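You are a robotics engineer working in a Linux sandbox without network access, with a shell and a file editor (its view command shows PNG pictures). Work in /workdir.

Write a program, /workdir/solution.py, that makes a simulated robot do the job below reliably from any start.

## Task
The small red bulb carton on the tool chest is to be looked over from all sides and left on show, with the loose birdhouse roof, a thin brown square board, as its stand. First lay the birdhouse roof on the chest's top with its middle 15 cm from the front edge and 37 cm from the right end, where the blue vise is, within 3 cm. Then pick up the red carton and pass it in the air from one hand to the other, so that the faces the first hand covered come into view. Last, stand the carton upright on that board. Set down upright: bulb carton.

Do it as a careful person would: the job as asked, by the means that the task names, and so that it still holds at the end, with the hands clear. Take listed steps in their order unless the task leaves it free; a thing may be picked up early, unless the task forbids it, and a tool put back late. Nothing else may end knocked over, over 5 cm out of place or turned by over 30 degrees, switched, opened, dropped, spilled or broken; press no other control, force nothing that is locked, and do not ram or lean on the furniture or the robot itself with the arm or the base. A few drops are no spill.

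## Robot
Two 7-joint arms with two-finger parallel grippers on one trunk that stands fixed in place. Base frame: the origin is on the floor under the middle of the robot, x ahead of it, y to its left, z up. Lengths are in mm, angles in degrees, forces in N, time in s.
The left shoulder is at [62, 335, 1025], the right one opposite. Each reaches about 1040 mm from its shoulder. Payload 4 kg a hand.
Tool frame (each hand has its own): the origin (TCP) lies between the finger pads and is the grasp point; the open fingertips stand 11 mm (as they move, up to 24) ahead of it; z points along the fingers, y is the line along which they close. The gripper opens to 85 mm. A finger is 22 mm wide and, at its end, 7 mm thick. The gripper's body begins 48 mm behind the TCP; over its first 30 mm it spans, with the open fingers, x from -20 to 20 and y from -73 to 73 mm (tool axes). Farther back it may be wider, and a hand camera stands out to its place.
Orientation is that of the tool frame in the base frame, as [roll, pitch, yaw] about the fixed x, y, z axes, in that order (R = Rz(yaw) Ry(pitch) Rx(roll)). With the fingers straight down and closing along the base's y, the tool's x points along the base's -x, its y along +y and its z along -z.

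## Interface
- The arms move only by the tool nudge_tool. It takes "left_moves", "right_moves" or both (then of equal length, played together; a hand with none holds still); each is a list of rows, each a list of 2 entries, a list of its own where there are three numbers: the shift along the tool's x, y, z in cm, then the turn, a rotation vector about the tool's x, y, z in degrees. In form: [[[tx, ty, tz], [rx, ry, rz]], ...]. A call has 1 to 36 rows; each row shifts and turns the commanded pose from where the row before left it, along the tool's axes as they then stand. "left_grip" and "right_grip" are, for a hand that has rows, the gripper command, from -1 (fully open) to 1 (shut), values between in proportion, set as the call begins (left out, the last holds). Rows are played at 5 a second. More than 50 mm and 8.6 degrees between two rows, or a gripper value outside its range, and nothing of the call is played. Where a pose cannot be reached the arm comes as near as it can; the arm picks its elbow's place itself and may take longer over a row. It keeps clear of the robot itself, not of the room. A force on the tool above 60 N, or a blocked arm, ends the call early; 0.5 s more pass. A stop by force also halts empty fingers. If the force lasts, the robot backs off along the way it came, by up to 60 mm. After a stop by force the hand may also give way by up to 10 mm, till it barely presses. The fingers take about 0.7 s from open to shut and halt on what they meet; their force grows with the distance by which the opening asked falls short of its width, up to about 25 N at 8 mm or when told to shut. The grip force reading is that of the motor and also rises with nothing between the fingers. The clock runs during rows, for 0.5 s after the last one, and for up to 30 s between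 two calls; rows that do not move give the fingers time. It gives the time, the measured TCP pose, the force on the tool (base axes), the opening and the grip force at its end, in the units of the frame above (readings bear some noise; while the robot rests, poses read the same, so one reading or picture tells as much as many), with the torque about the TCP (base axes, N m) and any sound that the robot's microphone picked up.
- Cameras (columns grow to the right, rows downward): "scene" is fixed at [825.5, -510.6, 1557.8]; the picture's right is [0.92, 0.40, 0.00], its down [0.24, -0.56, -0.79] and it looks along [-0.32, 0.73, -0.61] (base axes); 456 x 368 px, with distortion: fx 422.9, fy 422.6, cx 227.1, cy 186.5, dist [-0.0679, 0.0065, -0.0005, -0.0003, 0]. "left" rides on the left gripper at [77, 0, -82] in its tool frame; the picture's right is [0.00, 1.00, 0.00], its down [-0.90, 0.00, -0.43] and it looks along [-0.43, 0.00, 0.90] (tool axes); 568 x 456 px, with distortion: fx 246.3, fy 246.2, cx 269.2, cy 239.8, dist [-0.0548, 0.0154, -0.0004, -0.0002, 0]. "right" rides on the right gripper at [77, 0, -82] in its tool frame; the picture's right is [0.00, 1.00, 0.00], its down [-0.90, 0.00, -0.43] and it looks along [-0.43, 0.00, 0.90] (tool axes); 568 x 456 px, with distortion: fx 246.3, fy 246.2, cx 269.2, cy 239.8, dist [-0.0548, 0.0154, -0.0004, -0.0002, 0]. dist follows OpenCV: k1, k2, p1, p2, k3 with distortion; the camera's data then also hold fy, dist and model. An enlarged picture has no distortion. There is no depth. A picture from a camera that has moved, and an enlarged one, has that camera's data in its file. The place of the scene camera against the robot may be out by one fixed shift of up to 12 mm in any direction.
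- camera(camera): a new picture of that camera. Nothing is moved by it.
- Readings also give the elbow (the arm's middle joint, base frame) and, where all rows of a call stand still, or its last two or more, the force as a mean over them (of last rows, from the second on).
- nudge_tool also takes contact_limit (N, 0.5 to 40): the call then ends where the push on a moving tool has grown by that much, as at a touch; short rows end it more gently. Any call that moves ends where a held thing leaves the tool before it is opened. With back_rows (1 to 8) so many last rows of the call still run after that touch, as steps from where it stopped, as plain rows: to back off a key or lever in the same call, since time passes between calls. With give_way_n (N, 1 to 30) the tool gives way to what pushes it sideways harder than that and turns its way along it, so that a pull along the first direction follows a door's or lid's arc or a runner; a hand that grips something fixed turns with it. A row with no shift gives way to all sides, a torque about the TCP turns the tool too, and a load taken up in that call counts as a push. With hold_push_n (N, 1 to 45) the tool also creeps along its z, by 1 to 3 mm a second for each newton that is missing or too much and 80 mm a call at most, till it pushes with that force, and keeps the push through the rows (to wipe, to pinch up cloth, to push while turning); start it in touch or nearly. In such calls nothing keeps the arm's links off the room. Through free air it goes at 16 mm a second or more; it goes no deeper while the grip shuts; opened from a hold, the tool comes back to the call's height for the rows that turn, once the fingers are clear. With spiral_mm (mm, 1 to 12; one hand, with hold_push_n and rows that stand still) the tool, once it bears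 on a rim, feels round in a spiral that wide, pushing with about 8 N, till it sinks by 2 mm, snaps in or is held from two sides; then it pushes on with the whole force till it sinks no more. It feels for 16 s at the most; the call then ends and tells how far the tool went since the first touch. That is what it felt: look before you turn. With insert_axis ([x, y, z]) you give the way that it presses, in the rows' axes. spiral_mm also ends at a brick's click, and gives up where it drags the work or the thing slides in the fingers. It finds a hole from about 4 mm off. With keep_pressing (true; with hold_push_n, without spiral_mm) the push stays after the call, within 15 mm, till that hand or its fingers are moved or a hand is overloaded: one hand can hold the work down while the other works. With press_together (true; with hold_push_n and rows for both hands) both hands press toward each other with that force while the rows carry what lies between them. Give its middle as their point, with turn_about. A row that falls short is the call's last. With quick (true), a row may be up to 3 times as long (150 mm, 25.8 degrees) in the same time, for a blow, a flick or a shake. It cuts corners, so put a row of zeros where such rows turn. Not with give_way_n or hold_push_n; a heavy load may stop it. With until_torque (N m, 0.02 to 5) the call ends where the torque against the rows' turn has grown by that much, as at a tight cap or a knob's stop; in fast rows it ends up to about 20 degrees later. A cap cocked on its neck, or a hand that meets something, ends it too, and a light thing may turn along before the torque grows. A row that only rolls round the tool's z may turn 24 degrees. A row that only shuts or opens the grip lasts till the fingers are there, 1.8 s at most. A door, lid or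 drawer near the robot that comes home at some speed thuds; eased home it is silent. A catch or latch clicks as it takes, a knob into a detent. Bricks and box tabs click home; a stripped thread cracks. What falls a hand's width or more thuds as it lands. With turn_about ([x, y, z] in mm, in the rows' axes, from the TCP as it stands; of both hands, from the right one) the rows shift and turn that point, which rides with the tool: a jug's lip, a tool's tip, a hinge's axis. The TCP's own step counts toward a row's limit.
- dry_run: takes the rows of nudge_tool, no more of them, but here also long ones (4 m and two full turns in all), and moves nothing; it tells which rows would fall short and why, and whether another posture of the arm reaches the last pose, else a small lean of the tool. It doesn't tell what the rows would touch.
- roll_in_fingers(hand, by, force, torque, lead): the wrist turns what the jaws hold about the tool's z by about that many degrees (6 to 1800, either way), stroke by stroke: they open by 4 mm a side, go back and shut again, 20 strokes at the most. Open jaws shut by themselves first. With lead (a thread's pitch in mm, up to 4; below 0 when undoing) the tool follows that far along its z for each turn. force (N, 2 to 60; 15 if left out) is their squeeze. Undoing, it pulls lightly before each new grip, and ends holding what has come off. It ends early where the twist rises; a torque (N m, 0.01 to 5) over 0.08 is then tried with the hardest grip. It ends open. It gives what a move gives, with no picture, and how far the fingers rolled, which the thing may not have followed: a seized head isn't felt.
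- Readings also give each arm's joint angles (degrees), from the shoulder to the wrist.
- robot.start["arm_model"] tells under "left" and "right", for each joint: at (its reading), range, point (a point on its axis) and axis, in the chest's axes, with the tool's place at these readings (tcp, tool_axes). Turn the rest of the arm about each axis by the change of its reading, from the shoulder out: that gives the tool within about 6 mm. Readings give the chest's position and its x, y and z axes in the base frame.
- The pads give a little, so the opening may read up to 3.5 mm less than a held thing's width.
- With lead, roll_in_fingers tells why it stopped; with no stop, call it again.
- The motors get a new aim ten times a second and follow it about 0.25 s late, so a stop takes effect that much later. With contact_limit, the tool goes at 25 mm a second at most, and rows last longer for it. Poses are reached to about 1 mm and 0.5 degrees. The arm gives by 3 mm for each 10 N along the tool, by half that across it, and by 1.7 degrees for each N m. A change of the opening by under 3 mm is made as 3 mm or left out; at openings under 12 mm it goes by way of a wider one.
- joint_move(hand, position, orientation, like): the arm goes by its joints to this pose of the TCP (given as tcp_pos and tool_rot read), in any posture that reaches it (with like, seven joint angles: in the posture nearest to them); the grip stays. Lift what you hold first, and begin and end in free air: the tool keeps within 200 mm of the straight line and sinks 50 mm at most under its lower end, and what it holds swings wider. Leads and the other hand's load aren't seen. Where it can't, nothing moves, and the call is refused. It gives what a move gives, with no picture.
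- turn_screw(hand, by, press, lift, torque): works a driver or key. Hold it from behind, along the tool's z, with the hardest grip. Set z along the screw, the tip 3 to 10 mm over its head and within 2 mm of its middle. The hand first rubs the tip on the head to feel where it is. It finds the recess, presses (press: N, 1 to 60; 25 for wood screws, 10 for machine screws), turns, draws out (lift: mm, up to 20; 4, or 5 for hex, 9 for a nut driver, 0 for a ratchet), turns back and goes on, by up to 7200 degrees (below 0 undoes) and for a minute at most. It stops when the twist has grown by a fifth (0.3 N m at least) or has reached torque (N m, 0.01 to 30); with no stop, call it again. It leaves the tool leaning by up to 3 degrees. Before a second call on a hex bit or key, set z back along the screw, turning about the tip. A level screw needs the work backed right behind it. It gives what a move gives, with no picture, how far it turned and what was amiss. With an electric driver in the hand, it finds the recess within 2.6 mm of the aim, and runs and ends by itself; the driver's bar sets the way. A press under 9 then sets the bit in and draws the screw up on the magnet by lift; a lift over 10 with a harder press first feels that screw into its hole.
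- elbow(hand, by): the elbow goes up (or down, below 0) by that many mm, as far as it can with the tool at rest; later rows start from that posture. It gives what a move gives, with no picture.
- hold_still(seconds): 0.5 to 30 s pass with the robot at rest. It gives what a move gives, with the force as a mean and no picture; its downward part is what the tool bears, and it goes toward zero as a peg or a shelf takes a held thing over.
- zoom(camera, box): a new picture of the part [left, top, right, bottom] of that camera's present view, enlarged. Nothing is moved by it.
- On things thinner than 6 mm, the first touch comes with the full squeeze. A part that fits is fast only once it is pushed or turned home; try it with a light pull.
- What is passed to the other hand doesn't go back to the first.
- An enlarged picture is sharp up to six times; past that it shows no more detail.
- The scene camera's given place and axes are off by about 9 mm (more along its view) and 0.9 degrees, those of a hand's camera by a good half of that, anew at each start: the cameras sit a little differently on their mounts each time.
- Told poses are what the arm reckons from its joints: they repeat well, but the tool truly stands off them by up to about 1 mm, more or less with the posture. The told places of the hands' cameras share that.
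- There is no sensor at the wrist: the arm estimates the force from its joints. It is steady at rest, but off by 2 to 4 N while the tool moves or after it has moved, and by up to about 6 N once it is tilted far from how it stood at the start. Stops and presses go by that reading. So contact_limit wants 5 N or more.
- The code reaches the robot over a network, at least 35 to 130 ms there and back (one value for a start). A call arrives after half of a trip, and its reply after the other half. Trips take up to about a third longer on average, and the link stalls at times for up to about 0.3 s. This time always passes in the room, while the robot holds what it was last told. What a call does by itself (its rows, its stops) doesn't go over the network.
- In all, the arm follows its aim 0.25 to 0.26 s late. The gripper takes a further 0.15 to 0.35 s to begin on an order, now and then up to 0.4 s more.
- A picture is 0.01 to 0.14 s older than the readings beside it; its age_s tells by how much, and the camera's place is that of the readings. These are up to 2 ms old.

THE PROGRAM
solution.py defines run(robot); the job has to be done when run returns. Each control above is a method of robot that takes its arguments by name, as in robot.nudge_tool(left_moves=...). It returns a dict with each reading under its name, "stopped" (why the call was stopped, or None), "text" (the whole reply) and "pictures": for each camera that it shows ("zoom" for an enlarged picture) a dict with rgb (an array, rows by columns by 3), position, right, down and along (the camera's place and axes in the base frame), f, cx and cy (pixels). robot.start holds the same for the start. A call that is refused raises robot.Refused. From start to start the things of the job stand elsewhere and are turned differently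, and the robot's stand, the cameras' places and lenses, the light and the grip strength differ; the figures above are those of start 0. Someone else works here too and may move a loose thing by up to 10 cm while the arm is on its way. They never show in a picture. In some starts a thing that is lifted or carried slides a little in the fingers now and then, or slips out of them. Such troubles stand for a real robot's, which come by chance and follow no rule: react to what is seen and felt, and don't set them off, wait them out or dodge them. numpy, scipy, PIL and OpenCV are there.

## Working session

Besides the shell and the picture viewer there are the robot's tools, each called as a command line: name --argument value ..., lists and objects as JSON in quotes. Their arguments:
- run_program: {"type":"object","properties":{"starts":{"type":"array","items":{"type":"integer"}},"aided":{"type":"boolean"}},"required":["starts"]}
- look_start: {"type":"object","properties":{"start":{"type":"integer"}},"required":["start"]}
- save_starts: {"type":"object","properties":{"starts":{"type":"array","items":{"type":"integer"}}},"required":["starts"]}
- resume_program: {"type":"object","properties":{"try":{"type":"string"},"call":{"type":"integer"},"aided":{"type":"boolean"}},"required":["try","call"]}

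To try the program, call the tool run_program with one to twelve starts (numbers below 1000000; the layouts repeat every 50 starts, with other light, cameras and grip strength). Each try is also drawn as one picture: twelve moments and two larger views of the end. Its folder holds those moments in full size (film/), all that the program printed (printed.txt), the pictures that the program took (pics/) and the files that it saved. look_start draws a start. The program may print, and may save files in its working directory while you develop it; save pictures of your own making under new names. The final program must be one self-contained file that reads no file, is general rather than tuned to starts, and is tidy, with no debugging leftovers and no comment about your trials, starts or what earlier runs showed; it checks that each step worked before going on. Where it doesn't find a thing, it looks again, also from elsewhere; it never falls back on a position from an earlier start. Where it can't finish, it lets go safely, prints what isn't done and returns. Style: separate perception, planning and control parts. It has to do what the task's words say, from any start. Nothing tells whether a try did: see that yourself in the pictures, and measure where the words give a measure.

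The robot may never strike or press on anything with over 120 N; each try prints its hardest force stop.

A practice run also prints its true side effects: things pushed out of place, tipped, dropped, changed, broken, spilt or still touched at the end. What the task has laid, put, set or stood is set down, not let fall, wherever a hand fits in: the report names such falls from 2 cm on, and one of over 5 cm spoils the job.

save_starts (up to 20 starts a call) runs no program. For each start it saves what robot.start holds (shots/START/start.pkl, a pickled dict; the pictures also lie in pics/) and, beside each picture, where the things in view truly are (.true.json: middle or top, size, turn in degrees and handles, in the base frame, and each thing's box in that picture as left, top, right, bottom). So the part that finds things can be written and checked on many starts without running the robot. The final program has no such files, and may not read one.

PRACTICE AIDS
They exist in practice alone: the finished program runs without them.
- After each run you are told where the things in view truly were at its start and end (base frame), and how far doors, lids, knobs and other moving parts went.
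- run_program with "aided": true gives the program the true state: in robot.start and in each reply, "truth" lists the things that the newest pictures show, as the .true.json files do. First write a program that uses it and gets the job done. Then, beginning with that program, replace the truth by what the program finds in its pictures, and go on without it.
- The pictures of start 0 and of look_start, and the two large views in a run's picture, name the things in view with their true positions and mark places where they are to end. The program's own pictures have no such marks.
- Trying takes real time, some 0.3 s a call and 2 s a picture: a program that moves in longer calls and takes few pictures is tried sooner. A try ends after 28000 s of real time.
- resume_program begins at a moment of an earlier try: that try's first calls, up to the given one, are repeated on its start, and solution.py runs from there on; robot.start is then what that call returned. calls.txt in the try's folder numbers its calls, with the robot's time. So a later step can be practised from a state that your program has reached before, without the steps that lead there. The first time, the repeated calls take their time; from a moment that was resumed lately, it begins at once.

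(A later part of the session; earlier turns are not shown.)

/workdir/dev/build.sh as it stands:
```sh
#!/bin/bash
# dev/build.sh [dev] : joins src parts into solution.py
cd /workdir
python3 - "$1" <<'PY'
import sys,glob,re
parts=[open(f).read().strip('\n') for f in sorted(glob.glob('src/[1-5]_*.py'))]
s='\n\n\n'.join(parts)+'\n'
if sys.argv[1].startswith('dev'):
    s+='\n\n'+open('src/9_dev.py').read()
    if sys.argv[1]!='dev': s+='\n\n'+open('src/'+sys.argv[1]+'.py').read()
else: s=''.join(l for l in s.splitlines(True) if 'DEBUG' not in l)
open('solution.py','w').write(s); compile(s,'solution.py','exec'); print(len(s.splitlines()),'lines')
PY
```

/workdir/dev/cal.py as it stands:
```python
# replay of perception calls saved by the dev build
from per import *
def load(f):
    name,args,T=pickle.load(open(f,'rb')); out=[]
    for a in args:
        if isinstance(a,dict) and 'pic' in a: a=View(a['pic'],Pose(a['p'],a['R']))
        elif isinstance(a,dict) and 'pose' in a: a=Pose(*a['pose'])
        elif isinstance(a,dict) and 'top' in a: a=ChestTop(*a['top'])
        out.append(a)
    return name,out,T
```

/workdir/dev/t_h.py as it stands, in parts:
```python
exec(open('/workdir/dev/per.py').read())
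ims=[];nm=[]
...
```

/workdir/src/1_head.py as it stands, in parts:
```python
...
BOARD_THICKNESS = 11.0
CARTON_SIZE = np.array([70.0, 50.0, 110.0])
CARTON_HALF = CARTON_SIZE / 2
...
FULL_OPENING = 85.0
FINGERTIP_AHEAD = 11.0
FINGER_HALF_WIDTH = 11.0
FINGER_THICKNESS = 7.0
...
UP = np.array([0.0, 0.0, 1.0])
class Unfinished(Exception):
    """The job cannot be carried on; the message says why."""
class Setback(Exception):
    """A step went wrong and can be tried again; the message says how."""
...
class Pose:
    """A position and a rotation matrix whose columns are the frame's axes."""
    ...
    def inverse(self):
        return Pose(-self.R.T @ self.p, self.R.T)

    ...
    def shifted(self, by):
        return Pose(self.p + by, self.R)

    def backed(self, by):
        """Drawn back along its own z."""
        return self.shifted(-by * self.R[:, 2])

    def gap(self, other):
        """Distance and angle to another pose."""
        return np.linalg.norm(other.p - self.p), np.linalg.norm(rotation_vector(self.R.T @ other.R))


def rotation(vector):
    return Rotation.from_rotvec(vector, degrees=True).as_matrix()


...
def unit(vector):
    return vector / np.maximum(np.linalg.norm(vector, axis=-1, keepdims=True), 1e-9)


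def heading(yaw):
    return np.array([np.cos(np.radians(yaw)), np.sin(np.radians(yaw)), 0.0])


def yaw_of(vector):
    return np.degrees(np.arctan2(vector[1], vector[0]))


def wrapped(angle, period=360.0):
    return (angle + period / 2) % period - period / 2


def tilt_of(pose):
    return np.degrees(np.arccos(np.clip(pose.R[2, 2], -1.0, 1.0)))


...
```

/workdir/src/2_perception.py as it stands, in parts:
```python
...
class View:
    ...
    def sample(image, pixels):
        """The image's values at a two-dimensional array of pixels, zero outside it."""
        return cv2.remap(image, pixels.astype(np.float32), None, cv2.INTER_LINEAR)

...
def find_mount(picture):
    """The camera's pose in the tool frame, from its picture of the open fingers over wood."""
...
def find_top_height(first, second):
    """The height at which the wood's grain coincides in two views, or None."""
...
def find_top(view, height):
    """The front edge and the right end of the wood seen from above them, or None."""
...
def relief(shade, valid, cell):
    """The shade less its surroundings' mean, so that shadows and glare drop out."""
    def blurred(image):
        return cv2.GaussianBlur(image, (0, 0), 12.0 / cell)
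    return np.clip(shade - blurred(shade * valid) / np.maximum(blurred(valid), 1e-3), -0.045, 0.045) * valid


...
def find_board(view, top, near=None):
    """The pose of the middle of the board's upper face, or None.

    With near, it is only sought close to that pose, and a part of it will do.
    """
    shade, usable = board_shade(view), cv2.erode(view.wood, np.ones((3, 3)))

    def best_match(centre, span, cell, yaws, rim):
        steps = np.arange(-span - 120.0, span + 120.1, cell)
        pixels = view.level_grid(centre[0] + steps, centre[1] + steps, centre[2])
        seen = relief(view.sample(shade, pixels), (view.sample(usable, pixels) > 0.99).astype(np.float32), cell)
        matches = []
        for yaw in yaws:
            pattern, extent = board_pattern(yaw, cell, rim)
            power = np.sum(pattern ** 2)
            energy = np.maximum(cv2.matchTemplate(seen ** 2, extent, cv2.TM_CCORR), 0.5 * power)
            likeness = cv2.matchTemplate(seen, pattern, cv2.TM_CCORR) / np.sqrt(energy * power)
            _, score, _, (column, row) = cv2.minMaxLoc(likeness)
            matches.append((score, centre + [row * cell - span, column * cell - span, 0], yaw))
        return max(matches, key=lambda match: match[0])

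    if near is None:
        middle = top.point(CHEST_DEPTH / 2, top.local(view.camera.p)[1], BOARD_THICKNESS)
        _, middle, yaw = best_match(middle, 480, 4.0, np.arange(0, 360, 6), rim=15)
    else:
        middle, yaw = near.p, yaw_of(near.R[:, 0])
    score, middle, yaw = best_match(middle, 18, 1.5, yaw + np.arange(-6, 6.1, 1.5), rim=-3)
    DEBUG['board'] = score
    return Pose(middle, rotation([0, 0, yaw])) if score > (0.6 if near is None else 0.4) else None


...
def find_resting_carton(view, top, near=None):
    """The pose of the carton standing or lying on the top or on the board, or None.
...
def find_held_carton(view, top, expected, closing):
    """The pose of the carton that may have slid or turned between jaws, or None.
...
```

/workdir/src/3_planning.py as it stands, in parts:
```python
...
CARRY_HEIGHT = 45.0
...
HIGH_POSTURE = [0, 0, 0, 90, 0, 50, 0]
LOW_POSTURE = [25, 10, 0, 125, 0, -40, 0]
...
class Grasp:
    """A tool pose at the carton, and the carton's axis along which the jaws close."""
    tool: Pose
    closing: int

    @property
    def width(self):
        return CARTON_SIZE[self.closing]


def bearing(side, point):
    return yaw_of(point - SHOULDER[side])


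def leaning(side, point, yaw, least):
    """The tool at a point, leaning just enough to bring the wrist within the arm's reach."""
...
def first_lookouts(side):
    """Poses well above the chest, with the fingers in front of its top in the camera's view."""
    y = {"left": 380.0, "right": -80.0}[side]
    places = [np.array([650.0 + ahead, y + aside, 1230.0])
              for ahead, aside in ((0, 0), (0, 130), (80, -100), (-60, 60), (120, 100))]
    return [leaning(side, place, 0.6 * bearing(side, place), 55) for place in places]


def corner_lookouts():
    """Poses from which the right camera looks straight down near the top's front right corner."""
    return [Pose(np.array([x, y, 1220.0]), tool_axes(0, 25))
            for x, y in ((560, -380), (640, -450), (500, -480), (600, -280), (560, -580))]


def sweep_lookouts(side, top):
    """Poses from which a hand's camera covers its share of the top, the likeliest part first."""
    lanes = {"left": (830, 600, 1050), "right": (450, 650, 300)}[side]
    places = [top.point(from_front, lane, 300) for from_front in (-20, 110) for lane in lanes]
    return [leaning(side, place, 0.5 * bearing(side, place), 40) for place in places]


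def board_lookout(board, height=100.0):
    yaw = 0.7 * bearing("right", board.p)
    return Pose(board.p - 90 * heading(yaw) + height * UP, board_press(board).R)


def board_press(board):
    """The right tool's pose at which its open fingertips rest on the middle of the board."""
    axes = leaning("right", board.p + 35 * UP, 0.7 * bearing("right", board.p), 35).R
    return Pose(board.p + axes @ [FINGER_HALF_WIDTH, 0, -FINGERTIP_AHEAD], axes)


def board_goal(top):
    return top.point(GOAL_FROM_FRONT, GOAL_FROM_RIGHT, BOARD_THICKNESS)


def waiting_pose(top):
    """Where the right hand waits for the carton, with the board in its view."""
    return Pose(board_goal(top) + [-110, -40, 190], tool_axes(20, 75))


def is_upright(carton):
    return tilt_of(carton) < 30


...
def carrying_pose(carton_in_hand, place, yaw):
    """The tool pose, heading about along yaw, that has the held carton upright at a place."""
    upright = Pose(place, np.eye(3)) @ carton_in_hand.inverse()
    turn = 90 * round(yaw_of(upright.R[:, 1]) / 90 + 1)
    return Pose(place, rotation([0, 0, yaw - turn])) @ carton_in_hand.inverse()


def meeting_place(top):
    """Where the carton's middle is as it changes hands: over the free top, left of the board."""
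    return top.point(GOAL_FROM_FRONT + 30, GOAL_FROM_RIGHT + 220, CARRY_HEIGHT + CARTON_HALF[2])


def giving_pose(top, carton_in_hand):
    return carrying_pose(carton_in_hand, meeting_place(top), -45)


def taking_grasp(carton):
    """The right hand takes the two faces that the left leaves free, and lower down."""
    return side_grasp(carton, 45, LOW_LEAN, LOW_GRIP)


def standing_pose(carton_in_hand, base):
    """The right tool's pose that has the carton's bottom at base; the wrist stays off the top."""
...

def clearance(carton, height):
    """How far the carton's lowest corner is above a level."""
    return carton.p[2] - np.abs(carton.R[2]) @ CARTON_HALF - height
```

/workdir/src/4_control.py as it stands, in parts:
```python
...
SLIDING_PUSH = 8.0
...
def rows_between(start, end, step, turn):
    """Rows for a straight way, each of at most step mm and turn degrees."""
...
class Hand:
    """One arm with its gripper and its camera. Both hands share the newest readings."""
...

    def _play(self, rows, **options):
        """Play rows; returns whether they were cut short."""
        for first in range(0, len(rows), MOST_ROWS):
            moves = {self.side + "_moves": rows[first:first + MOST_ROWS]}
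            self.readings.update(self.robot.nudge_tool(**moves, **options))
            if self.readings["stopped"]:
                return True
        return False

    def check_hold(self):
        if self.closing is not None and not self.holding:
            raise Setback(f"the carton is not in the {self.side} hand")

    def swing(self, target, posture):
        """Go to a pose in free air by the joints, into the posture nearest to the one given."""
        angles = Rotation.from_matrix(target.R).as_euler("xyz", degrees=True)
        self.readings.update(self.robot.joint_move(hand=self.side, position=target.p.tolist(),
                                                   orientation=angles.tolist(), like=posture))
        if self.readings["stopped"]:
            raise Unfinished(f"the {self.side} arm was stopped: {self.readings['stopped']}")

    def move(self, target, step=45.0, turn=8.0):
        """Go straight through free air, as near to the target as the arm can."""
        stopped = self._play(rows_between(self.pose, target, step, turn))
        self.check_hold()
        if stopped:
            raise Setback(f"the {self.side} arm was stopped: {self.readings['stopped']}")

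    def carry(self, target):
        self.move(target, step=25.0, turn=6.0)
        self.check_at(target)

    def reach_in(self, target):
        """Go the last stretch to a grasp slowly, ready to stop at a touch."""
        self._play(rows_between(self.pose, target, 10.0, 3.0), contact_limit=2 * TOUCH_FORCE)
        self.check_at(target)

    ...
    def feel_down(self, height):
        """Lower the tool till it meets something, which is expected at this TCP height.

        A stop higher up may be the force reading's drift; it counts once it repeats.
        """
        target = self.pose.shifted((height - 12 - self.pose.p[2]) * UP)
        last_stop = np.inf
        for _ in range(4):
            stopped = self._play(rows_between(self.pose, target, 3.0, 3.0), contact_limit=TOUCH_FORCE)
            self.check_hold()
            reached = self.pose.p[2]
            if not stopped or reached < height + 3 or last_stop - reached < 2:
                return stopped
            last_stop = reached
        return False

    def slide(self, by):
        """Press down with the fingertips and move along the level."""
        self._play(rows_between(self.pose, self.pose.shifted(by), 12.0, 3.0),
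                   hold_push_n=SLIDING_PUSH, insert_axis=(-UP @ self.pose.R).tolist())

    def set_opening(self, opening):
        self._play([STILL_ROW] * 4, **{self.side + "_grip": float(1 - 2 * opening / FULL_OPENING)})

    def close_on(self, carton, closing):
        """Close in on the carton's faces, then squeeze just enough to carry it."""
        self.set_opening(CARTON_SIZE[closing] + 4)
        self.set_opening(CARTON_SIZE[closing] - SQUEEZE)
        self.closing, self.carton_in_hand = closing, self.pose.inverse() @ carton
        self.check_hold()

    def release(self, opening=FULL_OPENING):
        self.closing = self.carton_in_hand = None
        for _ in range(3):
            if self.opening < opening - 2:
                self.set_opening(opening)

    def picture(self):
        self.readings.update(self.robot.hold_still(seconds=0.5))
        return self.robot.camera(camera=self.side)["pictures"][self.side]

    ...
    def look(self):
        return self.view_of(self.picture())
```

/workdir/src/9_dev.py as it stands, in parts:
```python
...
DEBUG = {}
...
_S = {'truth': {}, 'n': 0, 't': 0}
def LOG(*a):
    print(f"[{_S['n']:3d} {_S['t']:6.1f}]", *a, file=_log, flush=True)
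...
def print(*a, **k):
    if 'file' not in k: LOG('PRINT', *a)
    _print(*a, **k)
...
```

```bash
cd /workdir; cat > dev/ed.py <<'EOF'
def sub(p,a,b):
    p='/workdir/src/'+p; s=open(p).read(); assert s.count(a)==1,(p,a,s.count(a)); open(p,'w').write(s.replace(a,b))
EOF
python3 - <<'EOF'
import sys; sys.path.insert(0,'/workdir/dev')
from ed import sub
P='2_perception.py'
sub(P,'''    With near, it is only sought close to that pose, and a part of it will do.
''','''    With near, it is only sought close to that pose. A part of it may be hidden.
''')
sub(P,'''        seen = relief(view.sample(shade, pixels), (view.sample(usable, pixels) > 0.99).astype(np.float32), cell)
''','''        valid = (view.sample(usable, pixels) > 0.99).astype(np.float32)
        seen = relief(view.sample(shade, pixels), valid, cell)
''')
sub(P,'''            power = np.sum(pattern ** 2)
''','''            power = np.maximum(cv2.matchTemplate(valid, pattern ** 2, cv2.TM_CCORR), np.sum(pattern ** 2) / 2)
''')
sub(P,"if score > (0.6 if near is None else 0.4) else None","if score > 0.58 else None")

P='3_planning.py'
sub(P,'''def board_press(board):
    """The right tool's pose at which its open fingertips rest on the middle of the board."""
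    axes = leaning("right", board.p + 35 * UP, 0.7 * bearing("right", board.p), 35).R
    return Pose(board.p + axes @ [FINGER_HALF_WIDTH, 0, -FINGERTIP_AHEAD], axes)
''','''def fingertips_on(point, axes):
    """The tool pose at which the lower edges of the fingertips rest on either side of a point."""
    return Pose(point + axes @ [FINGER_HALF_WIDTH, 0, -FINGERTIP_AHEAD], axes)


def board_press(board):
    return fingertips_on(board.p, leaning("right", board.p + 35 * UP, 0.7 * bearing("right", board.p), 35).R)
''')
sub(P,'''def clearance(carton, height):
    """How far the carton's lowest corner is above a level."""
    return carton.p[2] - np.abs(carton.R[2]) @ CARTON_HALF - height
''','''def half_height(carton):
    return np.abs(carton.R[2]) @ CARTON_HALF


def clearance(carton, height):
    """How far the carton's lowest corner is above a level."""
    return carton.p[2] - half_height(carton) - height


# Standing a fallen carton up again

def carton_lookout(side, carton, aside=0.0):
    yaw = bearing(side, carton.p) + aside
    return leaning(side, carton.p - 90 * heading(yaw) + 150 * UP, yaw, 45)


def askew(side, carton):
    """By how much the lying carton's bottom end points past the arm's own direction."""
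    return wrapped(yaw_of(-carton.R[:, 2]) - bearing(side, carton.p))


def twist_stroke(side, carton, top):
    """Fingertips pressed on the lying carton turn its bottom end away from the robot.

    Returns their opening and the tool's first and last pose.
    """
    turn = -np.clip(askew(side, carton), -80, 80)
    start = carton.p + half_height(carton) * UP
    way = (meeting_place(top) - start) * [1, 1, 0]
    end = start + unit(way) * min(np.linalg.norm(way), 100)
    yaw = bearing(side, (start + end) / 2)
    axes = leaning(side, start, yaw - turn / 2, 45).R
    spread = np.min((CARTON_HALF - 5) / (np.abs(axes[:, 1] @ carton.R) + 1e-6))
    opening = min(2 * spread - FINGER_THICKNESS, FULL_OPENING)
    return opening, fingertips_on(start, axes), fingertips_on(end, rotation(turn * UP) @ axes)


def lying_grasp(side, carton):
    """The grasp near the lying carton's top end, with the fingers leaning toward its bottom."""
    point = carton.p + (CARTON_HALF[2] - 25) * carton.R[:, 2] + 5 * UP
    tool = leaning(side, point, yaw_of(-carton.R[:, 2]), 45)
    return Grasp(tool, int(np.argmin(np.abs(carton.R[2, :2]))))


def righting_way(tool, carton_in_hand, top, roll):
    """Tool poses that stand the held, lying carton on end by rolling the hand over.

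    Half a turn about the leaning fingers does it; a smaller roll is made up for by heading.
    """
    carton = tool @ carton_in_hand
    rolled = rotation(roll * tool.R[:, 2])
    axis = rolled @ carton.R[:, 2]
    righting = unit(np.cross(axis, UP)) * np.degrees(np.arccos(np.clip(axis[2], -1, 1)))
    poses = []
    for share in np.linspace(0, 1, 7)[1:]:
        axes = rotation(share * righting) @ rotation(share * roll * tool.R[:, 2]) @ tool.R
        pose = Pose(tool.p, axes)
        poses.append(pose.shifted((CARRY_HEIGHT - clearance(pose @ carton_in_hand, top.height)) * UP))
    return poses
''')

P='4_control.py'
sub(P,'''        target = self.pose.shifted((height - 12 - self.pose.p[2]) * UP)''','''        target = self.pose.shifted((height - 16 - self.pose.p[2]) * UP)''')
sub(P,'''    def slide(self, by):
        """Press down with the fingertips and move along the level."""
        self._play(rows_between(self.pose, self.pose.shifted(by), 12.0, 3.0),
                   hold_push_n=SLIDING_PUSH, insert_axis=(-UP @ self.pose.R).tolist())
''','''    def slide(self, start, end):
        """Press the fingertips on a thing and draw it along; returns where they met it, or None."""
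        self.move(start.shifted(25 * UP))
        touch = self.pose if self.feel_down(start.p[2]) else None
        if touch is not None:
            self._play(rows_between(touch, end.shifted((touch.p[2] - end.p[2]) * UP), 12.0, 4.0),
                       hold_push_n=SLIDING_PUSH, insert_axis=(-UP @ touch.R).tolist())
        self.move(self.pose.shifted(40 * UP))
        return touch
''')
sub(P,'''    def check_hold(self):''','''    @property
    def last_joint(self):
        return self.readings[self.side + "_joint angles"][-1]

    def check_hold(self):''') if 0 else None
sub(P,'''    def _play(self, rows''','''    @property
    def last_joint(self):
        return self.readings[self.side + "_joint angles"][-1]

    def _play(self, rows''')
EOF
cat > src/5_job.py <<'EOF'
# ---------------------------------------------------------------------------------------------
# The job
# ---------------------------------------------------------------------------------------------

ATTEMPTS = 6
MOST_SETBACKS = 10
BOARD_AIM = 6.0
BOARD_ALLOWANCE = 14.0


class Job:
    """The steps of the job, each checked by sight or touch and taken up again after a setback."""

    def __init__(self, robot):
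        readings = dict(robot.start)
        self.left, self.right = Hand(robot, "left", readings), Hand(robot, "right", readings)
        self.top = self.board = None
        self.laid = self.passed = self.stood = False

    def steps_left(self):
        steps = [(self.top is not None, "finding the chest's top", self.survey),
                 (self.laid, "laying the birdhouse roof in its place", self.lay_board),
                 (self.passed, "passing the carton from hand to hand", self.pass_carton),
                 (self.stood, "standing the carton on the birdhouse roof", self.stand_carton)]
        return [(name, step) for done, name, step in steps if not done]

    def carry_out(self):
        setbacks = 0
        while self.steps_left():
            try:
                self.steps_left()[0][1]()
            except Setback as setback:
                setbacks += 1
                if setbacks > MOST_SETBACKS:
                    raise Unfinished(f"{setback}, after many setbacks") from setback
                print(f"Trying again: {setback}.")
                self.clear_hands()

    def search(self, hand, lookouts, find, name):
        """Look from one pose after the other until find returns something."""
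        for lookout in lookouts:
            hand.move(lookout)
            found = find(hand.look())
            if found is not None:
                return found
        raise Unfinished(f"{name} was not found")

    def clear_hands(self):
        for hand in (self.right, self.left):
            self.let_go(hand)

    def let_go(self, hand):
        """Set down what the hand holds, open it and draw it back from the work."""
        if hand.holding:
            hand.feel_down(hand.pose.p[2] - clearance(hand.carton, self.top.height))
        hand.release()
        if self.top is not None and hand.pose.p[2] < self.top.height + 160:
            hand.move(hand.pose.backed(80), step=20.0)
            hand.move(hand.pose.shifted(max(self.top.height + 200 - hand.pose.p[2], 0) * UP))

    # Getting to know the place

    def survey(self):
        for hand in (self.left, self.right):
            hand.release()
            hand.swing(first_lookouts(hand.side)[0], HIGH_POSTURE)
            self.calibrate(hand)
        height = self.search(self.right, first_lookouts("right"), self.height_of_top, "the chest's top")
        self.top = self.search(self.right, corner_lookouts(), lambda view: find_top(view, height),
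                               "the corner of the chest's top")

    def calibrate(self, hand):
        for lookout in first_lookouts(hand.side):
            hand.move(lookout)
            mount = find_mount(hand.picture())
            if mount is not None:
                hand.mount = mount
                return

    def height_of_top(self, view):
        self.right.move(self.right.pose.shifted([-110.0, 0.0, 0.0]))
        return find_top_height(view, self.right.look())

    # The board

    def locate_board(self, board=None):
        """Find the board, starting where it is expected, and confirm its place from close by."""
        hand = self.right
        for _ in range(ATTEMPTS):
            if board is None:
                board = self.search(hand, sweep_lookouts("right", self.top),
                                    lambda view: find_board(view, self.top), "the birdhouse roof")
            hand.move(board_lookout(board))
            expected, board = board, find_board(hand.look(), self.top)
            if board is not None and expected.gap(board)[0] < 25:
                return board
        raise Unfinished("the birdhouse roof was not seen from close by")

    def lay_board(self):
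        """The board is too wide for the jaws, so the fingertips slide it to its place."""
        hand = self.right
        if self.passed:
            self.set_carton_aside()
        if self.board is not None:
            hand.swing(sweep_lookouts("right", self.top)[0], HIGH_POSTURE)
        self.board = self.locate_board()
        for _ in range(ATTEMPTS):
            way = (board_goal(self.top) - self.board.p) * [1, 1, 0]
            if np.linalg.norm(way) < BOARD_AIM:
                self.laid = True
                return
            press = board_press(self.board)
            touch = hand.slide(press, press.shifted(way))
            expected = self.board.shifted(way)
            self.board = self.locate_board(expected)
            if touch is not None and expected.gap(self.board)[0] < np.linalg.norm(way) / 2:
                self.top.corner[2] += touch.p[2] - press.p[2]
                self.board = self.locate_board(self.board)
        raise Unfinished("the birdhouse roof does not stay in its place")

    def check_board(self):
        """From the waiting pose, see that the board still lies in its place."""
        board = find_board(self.right.look(), self.top, self.board)
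        if board is None or np.linalg.norm(board.p - board_goal(self.top)) > BOARD_ALLOWANCE:
            self.laid = False
            raise Setback("the birdhouse roof is no longer seen in its place")

    # Picking up the carton

    def locate_carton(self, hand):
        """Find the carton, and confirm its place from close by."""
        def find(view):
            return find_resting_carton(view, self.top)

        carton = None
        for _ in range(ATTEMPTS):
            if carton is None:
                carton = self.search(hand, sweep_lookouts(hand.side, self.top), find, "the carton")
            hand.move(carton_lookout(hand.side, carton))
            expected, carton = carton, find(hand.look())
            if carton is not None and expected.gap(carton)[0] < 25:
                return carton
        raise Unfinished("the carton was not seen from close by")

    def take(self, hand, carton, plan):
        """Come up to the resting carton, look once more, close on it and lift it."""
        tool = plan(hand.side, carton).tool
        hand.move(tool.backed(90).shifted(60 * UP))
        hand.move(tool.backed(60))
        expected, carton = carton, find_resting_carton(hand.look(), self.top)
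        if carton is None or expected.gap(carton)[0] > 15 or expected.R[:, 2] @ carton.R[:, 2] < 0.9:
            raise Setback("the carton is not where it was seen")
        grasp = plan(hand.side, carton)
        if tool.gap(grasp.tool)[1] > 20:
            grasp = plan(hand.side, expected)
        hand.move(grasp.tool.backed(55))
        hand.reach_in(grasp.tool)
        hand.close_on(carton, grasp.closing)
        hand.carry(grasp.tool.shifted(CARRY_HEIGHT * UP))

    def locate_standing_carton(self, hand):
        for _ in range(ATTEMPTS):
            carton = self.locate_carton(hand)
            if is_upright(carton):
                return carton
            if abs(askew(hand.side, carton)) > 30:
                self.turn_lying_carton(hand, carton)
            else:
                self.right_lying_carton(hand, carton)
        raise Unfinished("the fallen carton could not be stood up")

    def turn_lying_carton(self, hand, carton):
        opening, start, end = twist_stroke(hand.side, carton, self.top)
        hand.move(start.shifted(90 * UP))
        hand.set_opening(opening)
        hand.slide(start, end)
        hand.release()

    def right_lying_carton(self, hand, carton):
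        self.take(hand, carton, lying_grasp)
        roll = -np.sign(hand.last_joint) * min(abs(hand.last_joint) + 160, 180)
        for pose in righting_way(hand.pose, hand.carton_in_hand, self.top, roll):
            hand.carry(pose)
        self.let_go(hand)
        hand.swing(carton_lookout(hand.side, carton), HIGH_POSTURE)

    def set_carton_aside(self):
        hand = self.right
        carton = self.locate_standing_carton(hand)
        if np.linalg.norm((carton.p - meeting_place(self.top))[:2]) > 40:
            self.take(hand, carton, pick_grasp)
            hand.carry(carrying_pose(hand.carton_in_hand, meeting_place(self.top), 30))
            self.let_go(hand)

    # Passing and standing the carton

    def see_held_carton(self, holder):
        """The right camera shows how the carton sits in either hand."""
        view = self.right.look()
        holder.check_hold()
        carton = find_held_carton(view, self.top, holder.carton, holder.closing)
        if carton is None:
            raise Setback(f"the carton is not seen in the {holder.side} hand")
        holder.carton_in_hand = holder.pose.inverse() @ carton
        return carton

    def pass_carton(self):
        left, right = self.left, self.right
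        right.swing(waiting_pose(self.top), LOW_POSTURE)
        self.take(left, self.locate_standing_carton(left), pick_grasp)
        self.check_board()
        left.carry(giving_pose(self.top, left.carton_in_hand))
        right.move(taking_grasp(left.carton).tool.backed(130))
        self.see_held_carton(left)
        left.carry(giving_pose(self.top, left.carton_in_hand))
        right.move(taking_grasp(left.carton).tool.backed(60))
        carton = self.see_held_carton(left)
        grasp = taking_grasp(carton)
        right.move(grasp.tool.backed(55))
        right.reach_in(grasp.tool)
        left.check_hold()
        right.close_on(carton, grasp.closing)
        left.check_hold()
        left.release(CARTON_SIZE[left.closing] + 14)
        self.passed = True
        left.move(left.pose.backed(120), step=20.0)
        left.release()

    def stand_carton(self):
        hand = self.right
        hand.check_hold()
        if not hand.holding:
            self.take(hand, self.locate_standing_carton(hand), pick_grasp)
        for above in (CARRY_HEIGHT - BOARD_THICKNESS, 15):
            self.see_held_carton(hand)
            hand.carry(standing_pose(hand.carton_in_hand, self.board.p + above * UP))
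        if not hand.feel_down(hand.pose.p[2] - clearance(hand.carton, self.board.p[2])):
            raise Setback("the carton did not meet the birdhouse roof")
        hand.release()
        hand.move(hand.pose.backed(100), step=20.0)
        hand.move(waiting_pose(self.top))
        self.check_board()
        carton = find_resting_carton(hand.look(), self.top)
        if carton is None or not is_upright(carton) or np.linalg.norm((carton.p - self.board.p)[:2]) > 25:
            raise Setback("the carton does not stand on the birdhouse roof")
        self.stood = True


def run(robot):
    job = Job(robot)
    try:
        job.carry_out()
        print("Done: the carton stands on the birdhouse roof.")
    except (Unfinished, Setback, robot.Refused) as reason:
        print(f"Stopped: {reason}. Not done: {'; '.join(name for name, _ in job.steps_left())}.")
        job.clear_hands()
EOF
dev/build.sh dev
cat > /tmp/c.py <<'EOF'
import sys; sys.path.insert(0,'/workdir/dev')
from cal import *
for s in (1,2,4,6,17,27):
    o=[]
    for f in sorted(glob.glob(f'/workdir/runs/010_start{s}/c*_find_board.pkl')):
        _,a,T=load(f); b=find_board(*a[:2]); o.append((None if b is None else round(np.linalg.norm((b.p-T['birdhouse roof']['centre'])[:2])),round(DEBUG['board'],2)))
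    # pictures without the board
    for f in sorted(glob.glob(f'/workdir/runs/010_start{s}/c*_find_resting_carton.pkl'))[:3]:
        _,a,T=load(f); b=find_board(*a[:2]); o.append(('L',None if b is None else round(np.linalg.norm((b.p-T['birdhouse roof']['centre'])[:2])),round(DEBUG['board'],2)))
    print(s,*o)
EOF
python3 /tmp/c.py
```

```text
1275 lines
1 (5, 0.92) (3, 0.9) (4, 0.9) (3, 0.89) (None, 0.41) (3, 0.71) ('L', 6, 0.8) ('L', 14, 0.68) ('L', None, 0.39)
2 (4, 0.94) (2, 0.93) (4, 0.9) (5, 0.9) (4, 0.9) (None, 0.39) (5, 0.77) ('L', 7, 0.84) ('L', None, 0.36) ('L', None, 0.33)
4 (3, 0.95) (2, 0.93) (3, 0.9) (3, 0.9) (None, 0.32) (6, 0.71) ('L', 8, 0.82) ('L', None, 0.45) ('L', None, 0.43)
6 (7, 0.86) (4, 0.88) (5, 0.91) (7, 0.89) (None, 0.47) (8, 0.74) ('L', 7, 0.85) ('L', None, 0.42) ('L', None, 0.42)
17 (5, 0.91) (2, 0.92) (3, 0.91) (2, 0.9) (None, 0.42) (None, 0.42) (3, 0.72) ('L', 13, 0.88) ('L', None, 0.44) ('L', None, 0.26)
27 (1, 0.91) (4, 0.89) (6, 0.89) (5, 0.9) (None, 0.5) (5, 0.76) ('L', 7, 0.88) ('L', 8, 0.86) ('L', 10, 0.8)
```

```bash
cd /workdir; cat > src/devtip.py <<'EOF'
# dev: tip the carton over with the left fingers, then let the program stand it up
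def _run(robot):
    job = Job(robot); job.survey(); job.top.corner[2] = 930.0
    h = job.left
    c = job.locate_carton(h)
    k = int(_S['truth']['bulb box']['centre'][0]) % 3 - 1
    b = bearing('left', c.p); own = yaw_of(c.R[:, 0])
    d = b + 90 * k + wrapped(own - b, 90)
    R = leaning('left', c.p + 45 * UP, b, 45).R
    h.set_opening(0)
    h.move(Pose(c.p - 75 * heading(d) + 130 * UP, R)); h.move(Pose(c.p - 75 * heading(d) + 52 * UP, R))
    h.move(Pose(c.p + 15 * heading(d) + 52 * UP, R), step=15)
    h.move(h.pose.shifted(100 * UP)); h.release()
    LOG('TIPPED', k, d)
    for _ in range(3):
        try:
            c = job.locate_standing_carton(h); print('stands', c.p); break
        except Setback as e:
            print('setback', e); job.clear_hands()
EOF
sed -i 's/^def run(robot):\n    try: _run/XX/' src/9_dev.py
python3 - <<'EOF'
p='/workdir/src/9_dev.py'
s=open(p).read()
s=s.replace("""tilt {tilt_of(res):.1f}/{t['tilt']}\"""","""tilt {tilt_of(res):.1f}/{t['tilt']}" + (f" top-> {yaw_of(res.R[:, 2]):.0f} h {2 * half_height(res):.0f}" if tilt_of(res) > 45 else '')""")
open(p,'w').write(s)
EOF
dev/build.sh devtip
```

```text
1296 lines
```

run_program --starts '[1,4,6]' --aided true

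```text
start 1: the program crashed; ended at 185 s after 111 calls; force stops 0; side effects: bulb box tipped; picture: runs/011_start1/film.png
truly, at the start (base frame, mm): birdhouse roof middle [814.0, 28.0, 935.0], turned 42.0 degrees; tool chest top top [855.0, 530.0, 930.0], turned -90.0 degrees; bulb box middle [822.0, 289.0, 985.0], turned 12.0 degrees; bench vise screw middle [590.0, -305.0, 1003.0], turned to 3780.0 degrees (shut 0.0, open 7200.0); bench vise jaw middle [697.0, -330.0, 1009.0], slid to 42.0 (shut 0.0, open 80.0)
truly, at the end (base frame, mm): birdhouse roof middle [791.0, -9.0, 935.0], turned 59.0 degrees; bulb box middle [794.0, 142.0, 955.0], turned -68.0 degrees; bench vise screw middle [590.0, -305.0, 1003.0], turned to 3780.0 degrees (shut 0.0, open 7200.0); bench vise jaw middle [697.0, -330.0, 1009.0], slid to 42.0 (shut 0.0, open 80.0); pencil middle [990.0, -108.0, 1000.0], turned -33.0 degrees; marker middle [1014.0, -108.0, 1000.0], turned -87.0 degrees; marker middle [990.0, -132.0, 1000.0], turned -58.0 degrees; pen cup middle [1002.0, -120.0, 980.0], turned 0.0 degrees; marker middle [1014.0, -132.0, 1000.0], turned -46.0 degrees; top wide chest drawer middle [803.0, 403.0, 810.0], slid to 0.0 (shut 0.0, open 340.0); big charger cord middle [1154.0, -6.0, 953.0]; fourth wide chest drawer middle [803.0, 403.0, 736.0], slid to 0.0 (shut 0.0, open 340.0)
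truly, parts that move: bench vise screw turns from 0 (shut) to 7200 (open) degrees: 3780 at the start, 3780 to 3780 on the way, 3780 at the end; bench vise jaw slides from 0 (shut) to 80 (open) mm: 42 at the start, 42 to 42 on the way, 42 at the end; tool chest key turns from 0 (shut) to 90 (open) degrees: -0 at the start, -0 to -0 on the way, -0 at the end; top wide chest drawer slides from 0 (shut) to 340 (open) mm: 0 at the start, 0 to 0 on the way, 0 at the end; fourth wide chest drawer slides from 0 (shut) to 340 (open) mm: 0 at the start, 0 to 0 on the way, 0 at the end; third wide chest drawer slides from 0 (shut) to 340 (open) mm: 0 at the start, 0 to 0 on the way, 0 at the end
Traceback (most recent call last):
  File "solution.py", line 1273, in run
    try: _run(_Proxy(robot))
         ~~~~^^^^^^^^^^^^^^^
  File "solution.py", line 1294, in _run
    c = job.locate_standing_carton(h); print('stands', c.p); break
  File "solution.py", line 1118, in locate_standing_carton
    raise Unfinished("the fallen carton could not be stood up")
<run_path>.Unfinished: the fallen carton could not be stood up

start 4: the program ran to its end; ended at 153 s after 87 calls; force stops 0; side effects: none; picture: runs/011_start4/film.png
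truly, at the start (base frame, mm): birdhouse roof middle [734.0, 149.0, 935.0], turned -32.0 degrees; tool chest top top [805.0, 530.0, 930.0], turned -90.0 degrees; bulb box middle [789.0, 466.0, 985.0], turned 14.0 degrees; bench vise screw middle [540.0, -305.0, 1003.0], turned to 3780.0 degrees (shut 0.0, open 7200.0); tool chest key middle [582.0, 400.0, 879.0], turned to -0.0 degrees (shut 0.0, open 90.0); bench vise jaw middle [647.0, -330.0, 1009.0], slid to 42.0 (shut 0.0, open 80.0)
truly, at the end (base frame, mm): birdhouse roof middle [713.0, 99.0, 935.0], turned -20.0 degrees; tool chest top top [805.0, 530.0, 930.0], turned -90.0 degrees; bulb box middle [744.0, 207.0, 985.0], turned 86.0 degrees; bench vise screw middle [540.0, -305.0, 1003.0], turned to 3780.0 degrees (shut 0.0, open 7200.0); bench vise jaw middle [647.0, -330.0, 1009.0], slid to 42.0 (shut 0.0, open 80.0); top wide chest drawer middle [753.0, 403.0, 810.0], slid to 0.0 (shut 0.0, open 340.0); yard tool battery middle [938.0, -345.0, 1074.0], turned 0.0 degrees; pencil middle [903.0, -108.0, 1000.0], turned -36.0 degrees
truly, parts that move: bench vise screw turns from 0 (shut) to 7200 (open) degrees: 3780 at the start, 3780 to 3780 on the way, 3780 at the end; tool chest key turns from 0 (shut) to 90 (open) degrees: -0 at the start, -0 to -0 on the way, -0 at the end; bench vise jaw slides from 0 (shut) to 80 (open) mm: 42 at the start, 42 to 42 on the way, 42 at the end; top wide chest drawer slides from 0 (shut) to 340 (open) mm: 0 at the start, 0 to 0 on the way, 0 at the end; fourth wide chest drawer slides from 0 (shut) to 340 (open) mm: 0 at the start, 0 to 0 on the way, 0 at the end
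stands [745.3 206.9 985.5]

start 6: the program ran to its end; ended at 56 s after 35 calls; force stops 0; side effects: none; picture: runs/011_start6/film.png
truly, at the start (base frame, mm): birdhouse roof middle [636.0, -44.0, 935.0], turned -9.0 degrees; bulb box middle [813.0, 364.0, 985.0], turned 89.0 degrees; bench vise screw middle [540.0, -305.0, 1003.0], turned to 3780.0 degrees (shut 0.0, open 7200.0); bench vise jaw middle [647.0, -330.0, 1009.0], slid to 42.0 (shut 0.0, open 80.0); tool chest key middle [582.0, 400.0, 879.0], turned to -0.0 degrees (shut 0.0, open 90.0)
truly, at the end (base frame, mm): birdhouse roof middle [636.0, -44.0, 935.0], turned -9.0 degrees; tool chest top top [805.0, 530.0, 930.0], turned -90.0 degrees; bulb box middle [818.0, 303.0, 985.0], turned 95.0 degrees; bench vise screw middle [540.0, -305.0, 1003.0], turned to 3780.0 degrees (shut 0.0, open 7200.0); bench vise jaw middle [647.0, -330.0, 1009.0], slid to 42.0 (shut 0.0, open 80.0); top wide chest drawer middle [753.0, 403.0, 810.0], slid to 0.0 (shut 0.0, open 340.0); yard tool battery middle [938.0, -345.0, 1074.0], turned 0.0 degrees
truly, parts that move: bench vise screw turns from 0 (shut) to 7200 (open) degrees: 3780 at the start, 3780 to 3780 on the way, 3780 at the end; bench vise jaw slides from 0 (shut) to 80 (open) mm: 42 at the start, 42 to 42 on the way, 42 at the end; tool chest key turns from 0 (shut) to 90 (open) degrees: -0 at the start, -0 to -0 on the way, -0 at the end; top wide chest drawer slides from 0 (shut) to 340 (open) mm: 0 at the start, 0 to 0 on the way, 0 at the end; fourth wide chest drawer slides from 0 (shut) to 340 (open) mm: 0 at the start, 0 to 0 on the way, 0 at the end
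stands [818.6 302.7 985.3]
```

```bash
cd /workdir; for s in 1 4; do echo == $s; sed -n '/TIPPED/,$p' runs/011_start$s/log.txt | grep -E 'find_rest|hold_push|TRUTH bulb|joint|OUT-OF|PRINT|THUD' | tr -s ' ' | sed 's/F \[[^]]*\]//; s/find_resting_carton//; s/{.merit.: //; s/} [0-9.]*s//' | cut -c1-130 | awk '{if($0~/TRUTH/){t=$0}else{if(t)print t;t="";print}}' | head -42; done
```

```text
== 1
[ 32 51.4] >  [836.7 205.5 959.5] err [-0.3 -0.5 4.5] yaw -0.1 tilt 90.0/90 top-> -81 h 50 1.37
[ 35 56.1] >  [837.9 204.8 956.3] err [ 0.9 -1.2 1.3] yaw -0.2 tilt 90.0/90 top-> -81 h 50 1.45
[ 39 64.0] TRUTH bulb box [837.0, 205.0, 955.0] 9.0 90
[ 40 68.8] nudge l 21 {'hold_push_n': 8.0} [799.4 134.8 994.2] yaw -52 lean 46 op 86.4 1.7  j [-12 50 -32 62 -13 40 57] 
[ 41 69.5] TRUTH bulb box [802.0, 142.0, 955.0] -61.0 90
[ 44 72.9] >  [802.3 142.9 959.4] err [0.3 0.9 4.4] yaw -0.3 tilt 90.0/90 top-> -151 h 50 1.46
[ 47 77.0] >  [802.8 141.9 957.1] err [ 0.8 -0.1 2.1] yaw -0.3 tilt 90.0/90 top-> -151 h 50 1.37
[ 52 87.0] TRUTH bulb box [803.0, 143.0, 955.0] -61.0 90
[ 53 89.7] nudge l 11 {'hold_push_n': 8.0} [ 798.3 135.4 1000.6] yaw -36 lean 45 op 58.7 1.8  j [-14 48 -43 71 20 28 16] 
[ 54 90.5] TRUTH bulb box [801.0, 143.0, 955.0] -62.0 90
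[ 58 95.6] >  [801.5 143.1 958.9] err [0.5 0.1 3.9] yaw -0.4 tilt 90.0/90 top-> -152 h 50 1.45
[ 61 100.2] >  [801.9 142.3 957.5] err [ 0.9 -0.7 2.5] yaw -0.4 tilt 90.0/90 top-> -152 h 50 1.35
[ 67 113.3] nudge l 11 {'hold_push_n': 8.0} [ 798.4 136. 1000.7] yaw -36 lean 46 op 57.6 1.6  j [-18 52 -54 72 39 30 3] 
[ 68 114.0] TRUTH bulb box [799.0, 143.0, 955.0] -63.0 90
[ 72 119.2] >  [799.6 143.7 958.5] err [0.6 0.7 3.5] yaw -0.5 tilt 90.0/90 top-> -154 h 50 1.44
[ 75 123.8] >  [799.9 142.8 957.3] err [ 0.9 -0.2 2.3] yaw -0.4 tilt 90.0/90 top-> -153 h 50 1.33
[ 81 136.8] nudge l 11 {'hold_push_n': 8.0} [ 798.9 134.4 1000.5] yaw -35 lean 46 op 57.6 0.2  j [-19 54 -59 72 47 32 -3] 
[ 82 137.7] TRUTH bulb box [795.0, 142.0, 955.0] -66.0 90
[ 86 142.8] >  [796.2 142.7 958.6] err [1.2 0.7 3.6] yaw -0.6 tilt 90.0/90 top-> -157 h 50 1.44
[ 89 146.7] >  [795.8 141.7 957.4] err [ 0.8 -0.3 2.4] yaw -0.0 tilt 90.0/90 top-> -156 h 50 1.3
[ 93 155.1] TRUTH bulb box [796.0, 142.0, 955.0] -66.0 90
[ 95 159.0] nudge l 10 {'hold_push_n': 8.0} [ 797.9 134.8 1000.5] yaw -34 lean 46 op 57.6 1.2  j [-20 55 -62 72 53 34 -8] 
[ 96 159.8] TRUTH bulb box [794.0, 142.0, 955.0] -67.0 90
[100 165.0] >  [794.9 142.4 958.4] err [0.9 0.4 3.4] yaw -0.5 tilt 90.0/90 top-> -158 h 50 1.44
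[103 169.7] >  [795. 141.8 956.8] err [ 1. -0.2 1.8] yaw -0.4 tilt 90.0/90 top-> -157 h 50 1.33
[108 179.8] TRUTH bulb box [795.0, 142.0, 955.0] -67.0 90
[109 182.3] nudge l 10 {'hold_push_n': 8.0} [ 798.6 134.6 1001. ] yaw -33 lean 46 op 56.5 1.1  j [-20 55 -63 73 57 34 -12] 
== 4
[ 32 51.5] >  [804.7 385.5 959.8] err [-1.3 0.5 4.8] yaw -1.3 tilt 90.0/90 top-> -80 h 50 1.46
[ 35 56.2] >  [806.4 385.9 957.1] err [0.4 0.9 2.1] yaw -0.8 tilt 90.0/90 top-> -80 h 50 1.44
[ 40 70.0] nudge l 21 {'hold_push_n': 8.0} [786.4 288.8 994.4] yaw -40 lean 46 op 86.0 2.1  j [-33 50 -47 72 3 34 46] 
[ 40 70.0] TRUTH bulb box [786.0, 296.0, 955.0] -60.0 90
[ 44 74.3] >  [783.6 297.4 960.4] err [-2.4 1.4 5.4] yaw -0.5 tilt 90.0/90 top-> -151 h 50 1.4
[ 47 79.2] >  [785.7 297.4 958.2] err [-0.3 1.4 3.2] yaw -0.3 tilt 89.9/90 top-> -150 h 50 1.34
[ 52 91.2] nudge l 9 {'hold_push_n': 8.0} [ 766.4 200.5 1000.7] yaw -23 lean 45 op 57.6 2.1  j [-19 41 -42 85 40 20 -14] 
[ 52 91.2] TRUTH bulb box [768.0, 205.0, 955.0] -94.0 90
[ 57 97.3] >  [765.2 208. 960.6] err [-2.8 3. 5.6] yaw -0.6 tilt 90.0/90 top-> 175 h 50 1.37
[ 60 102.7] >  [767.8 206.2 957.5] err [-0.2 1.2 2.5] yaw -0.1 tilt 90.0/90 top-> 176 h 50 1.42
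[ 64 108.5] >  [768.3 205.6 955.7] err [0.3 0.6 0.7] yaw -0.1 tilt 90.0/90 top-> 176 h 50 1.46
[ 78 136.4] TRUTH bulb box [744.0, 207.0, 985.0] 86.0 0
[ 81 145.8] joint l 0 [ 679.3 221.9 1107.4] yaw -10 lean 45 op 85.2 0.0  j [ 22 16 16 94 -13 26 11] 
[ 84 148.9] >  [743.9 207.2 986.8] err [-0.1 0.2 1.8] yaw -1.5 tilt 0.1/0 1.33
[ 87 153.1] >  [745.3 206.9 985.5] err [ 1.3 -0.1 0.5] yaw -0.6 tilt 0.1/0 1.42
[ 87 153.1] PRINT stands [745.3 206.9 985.5]
```

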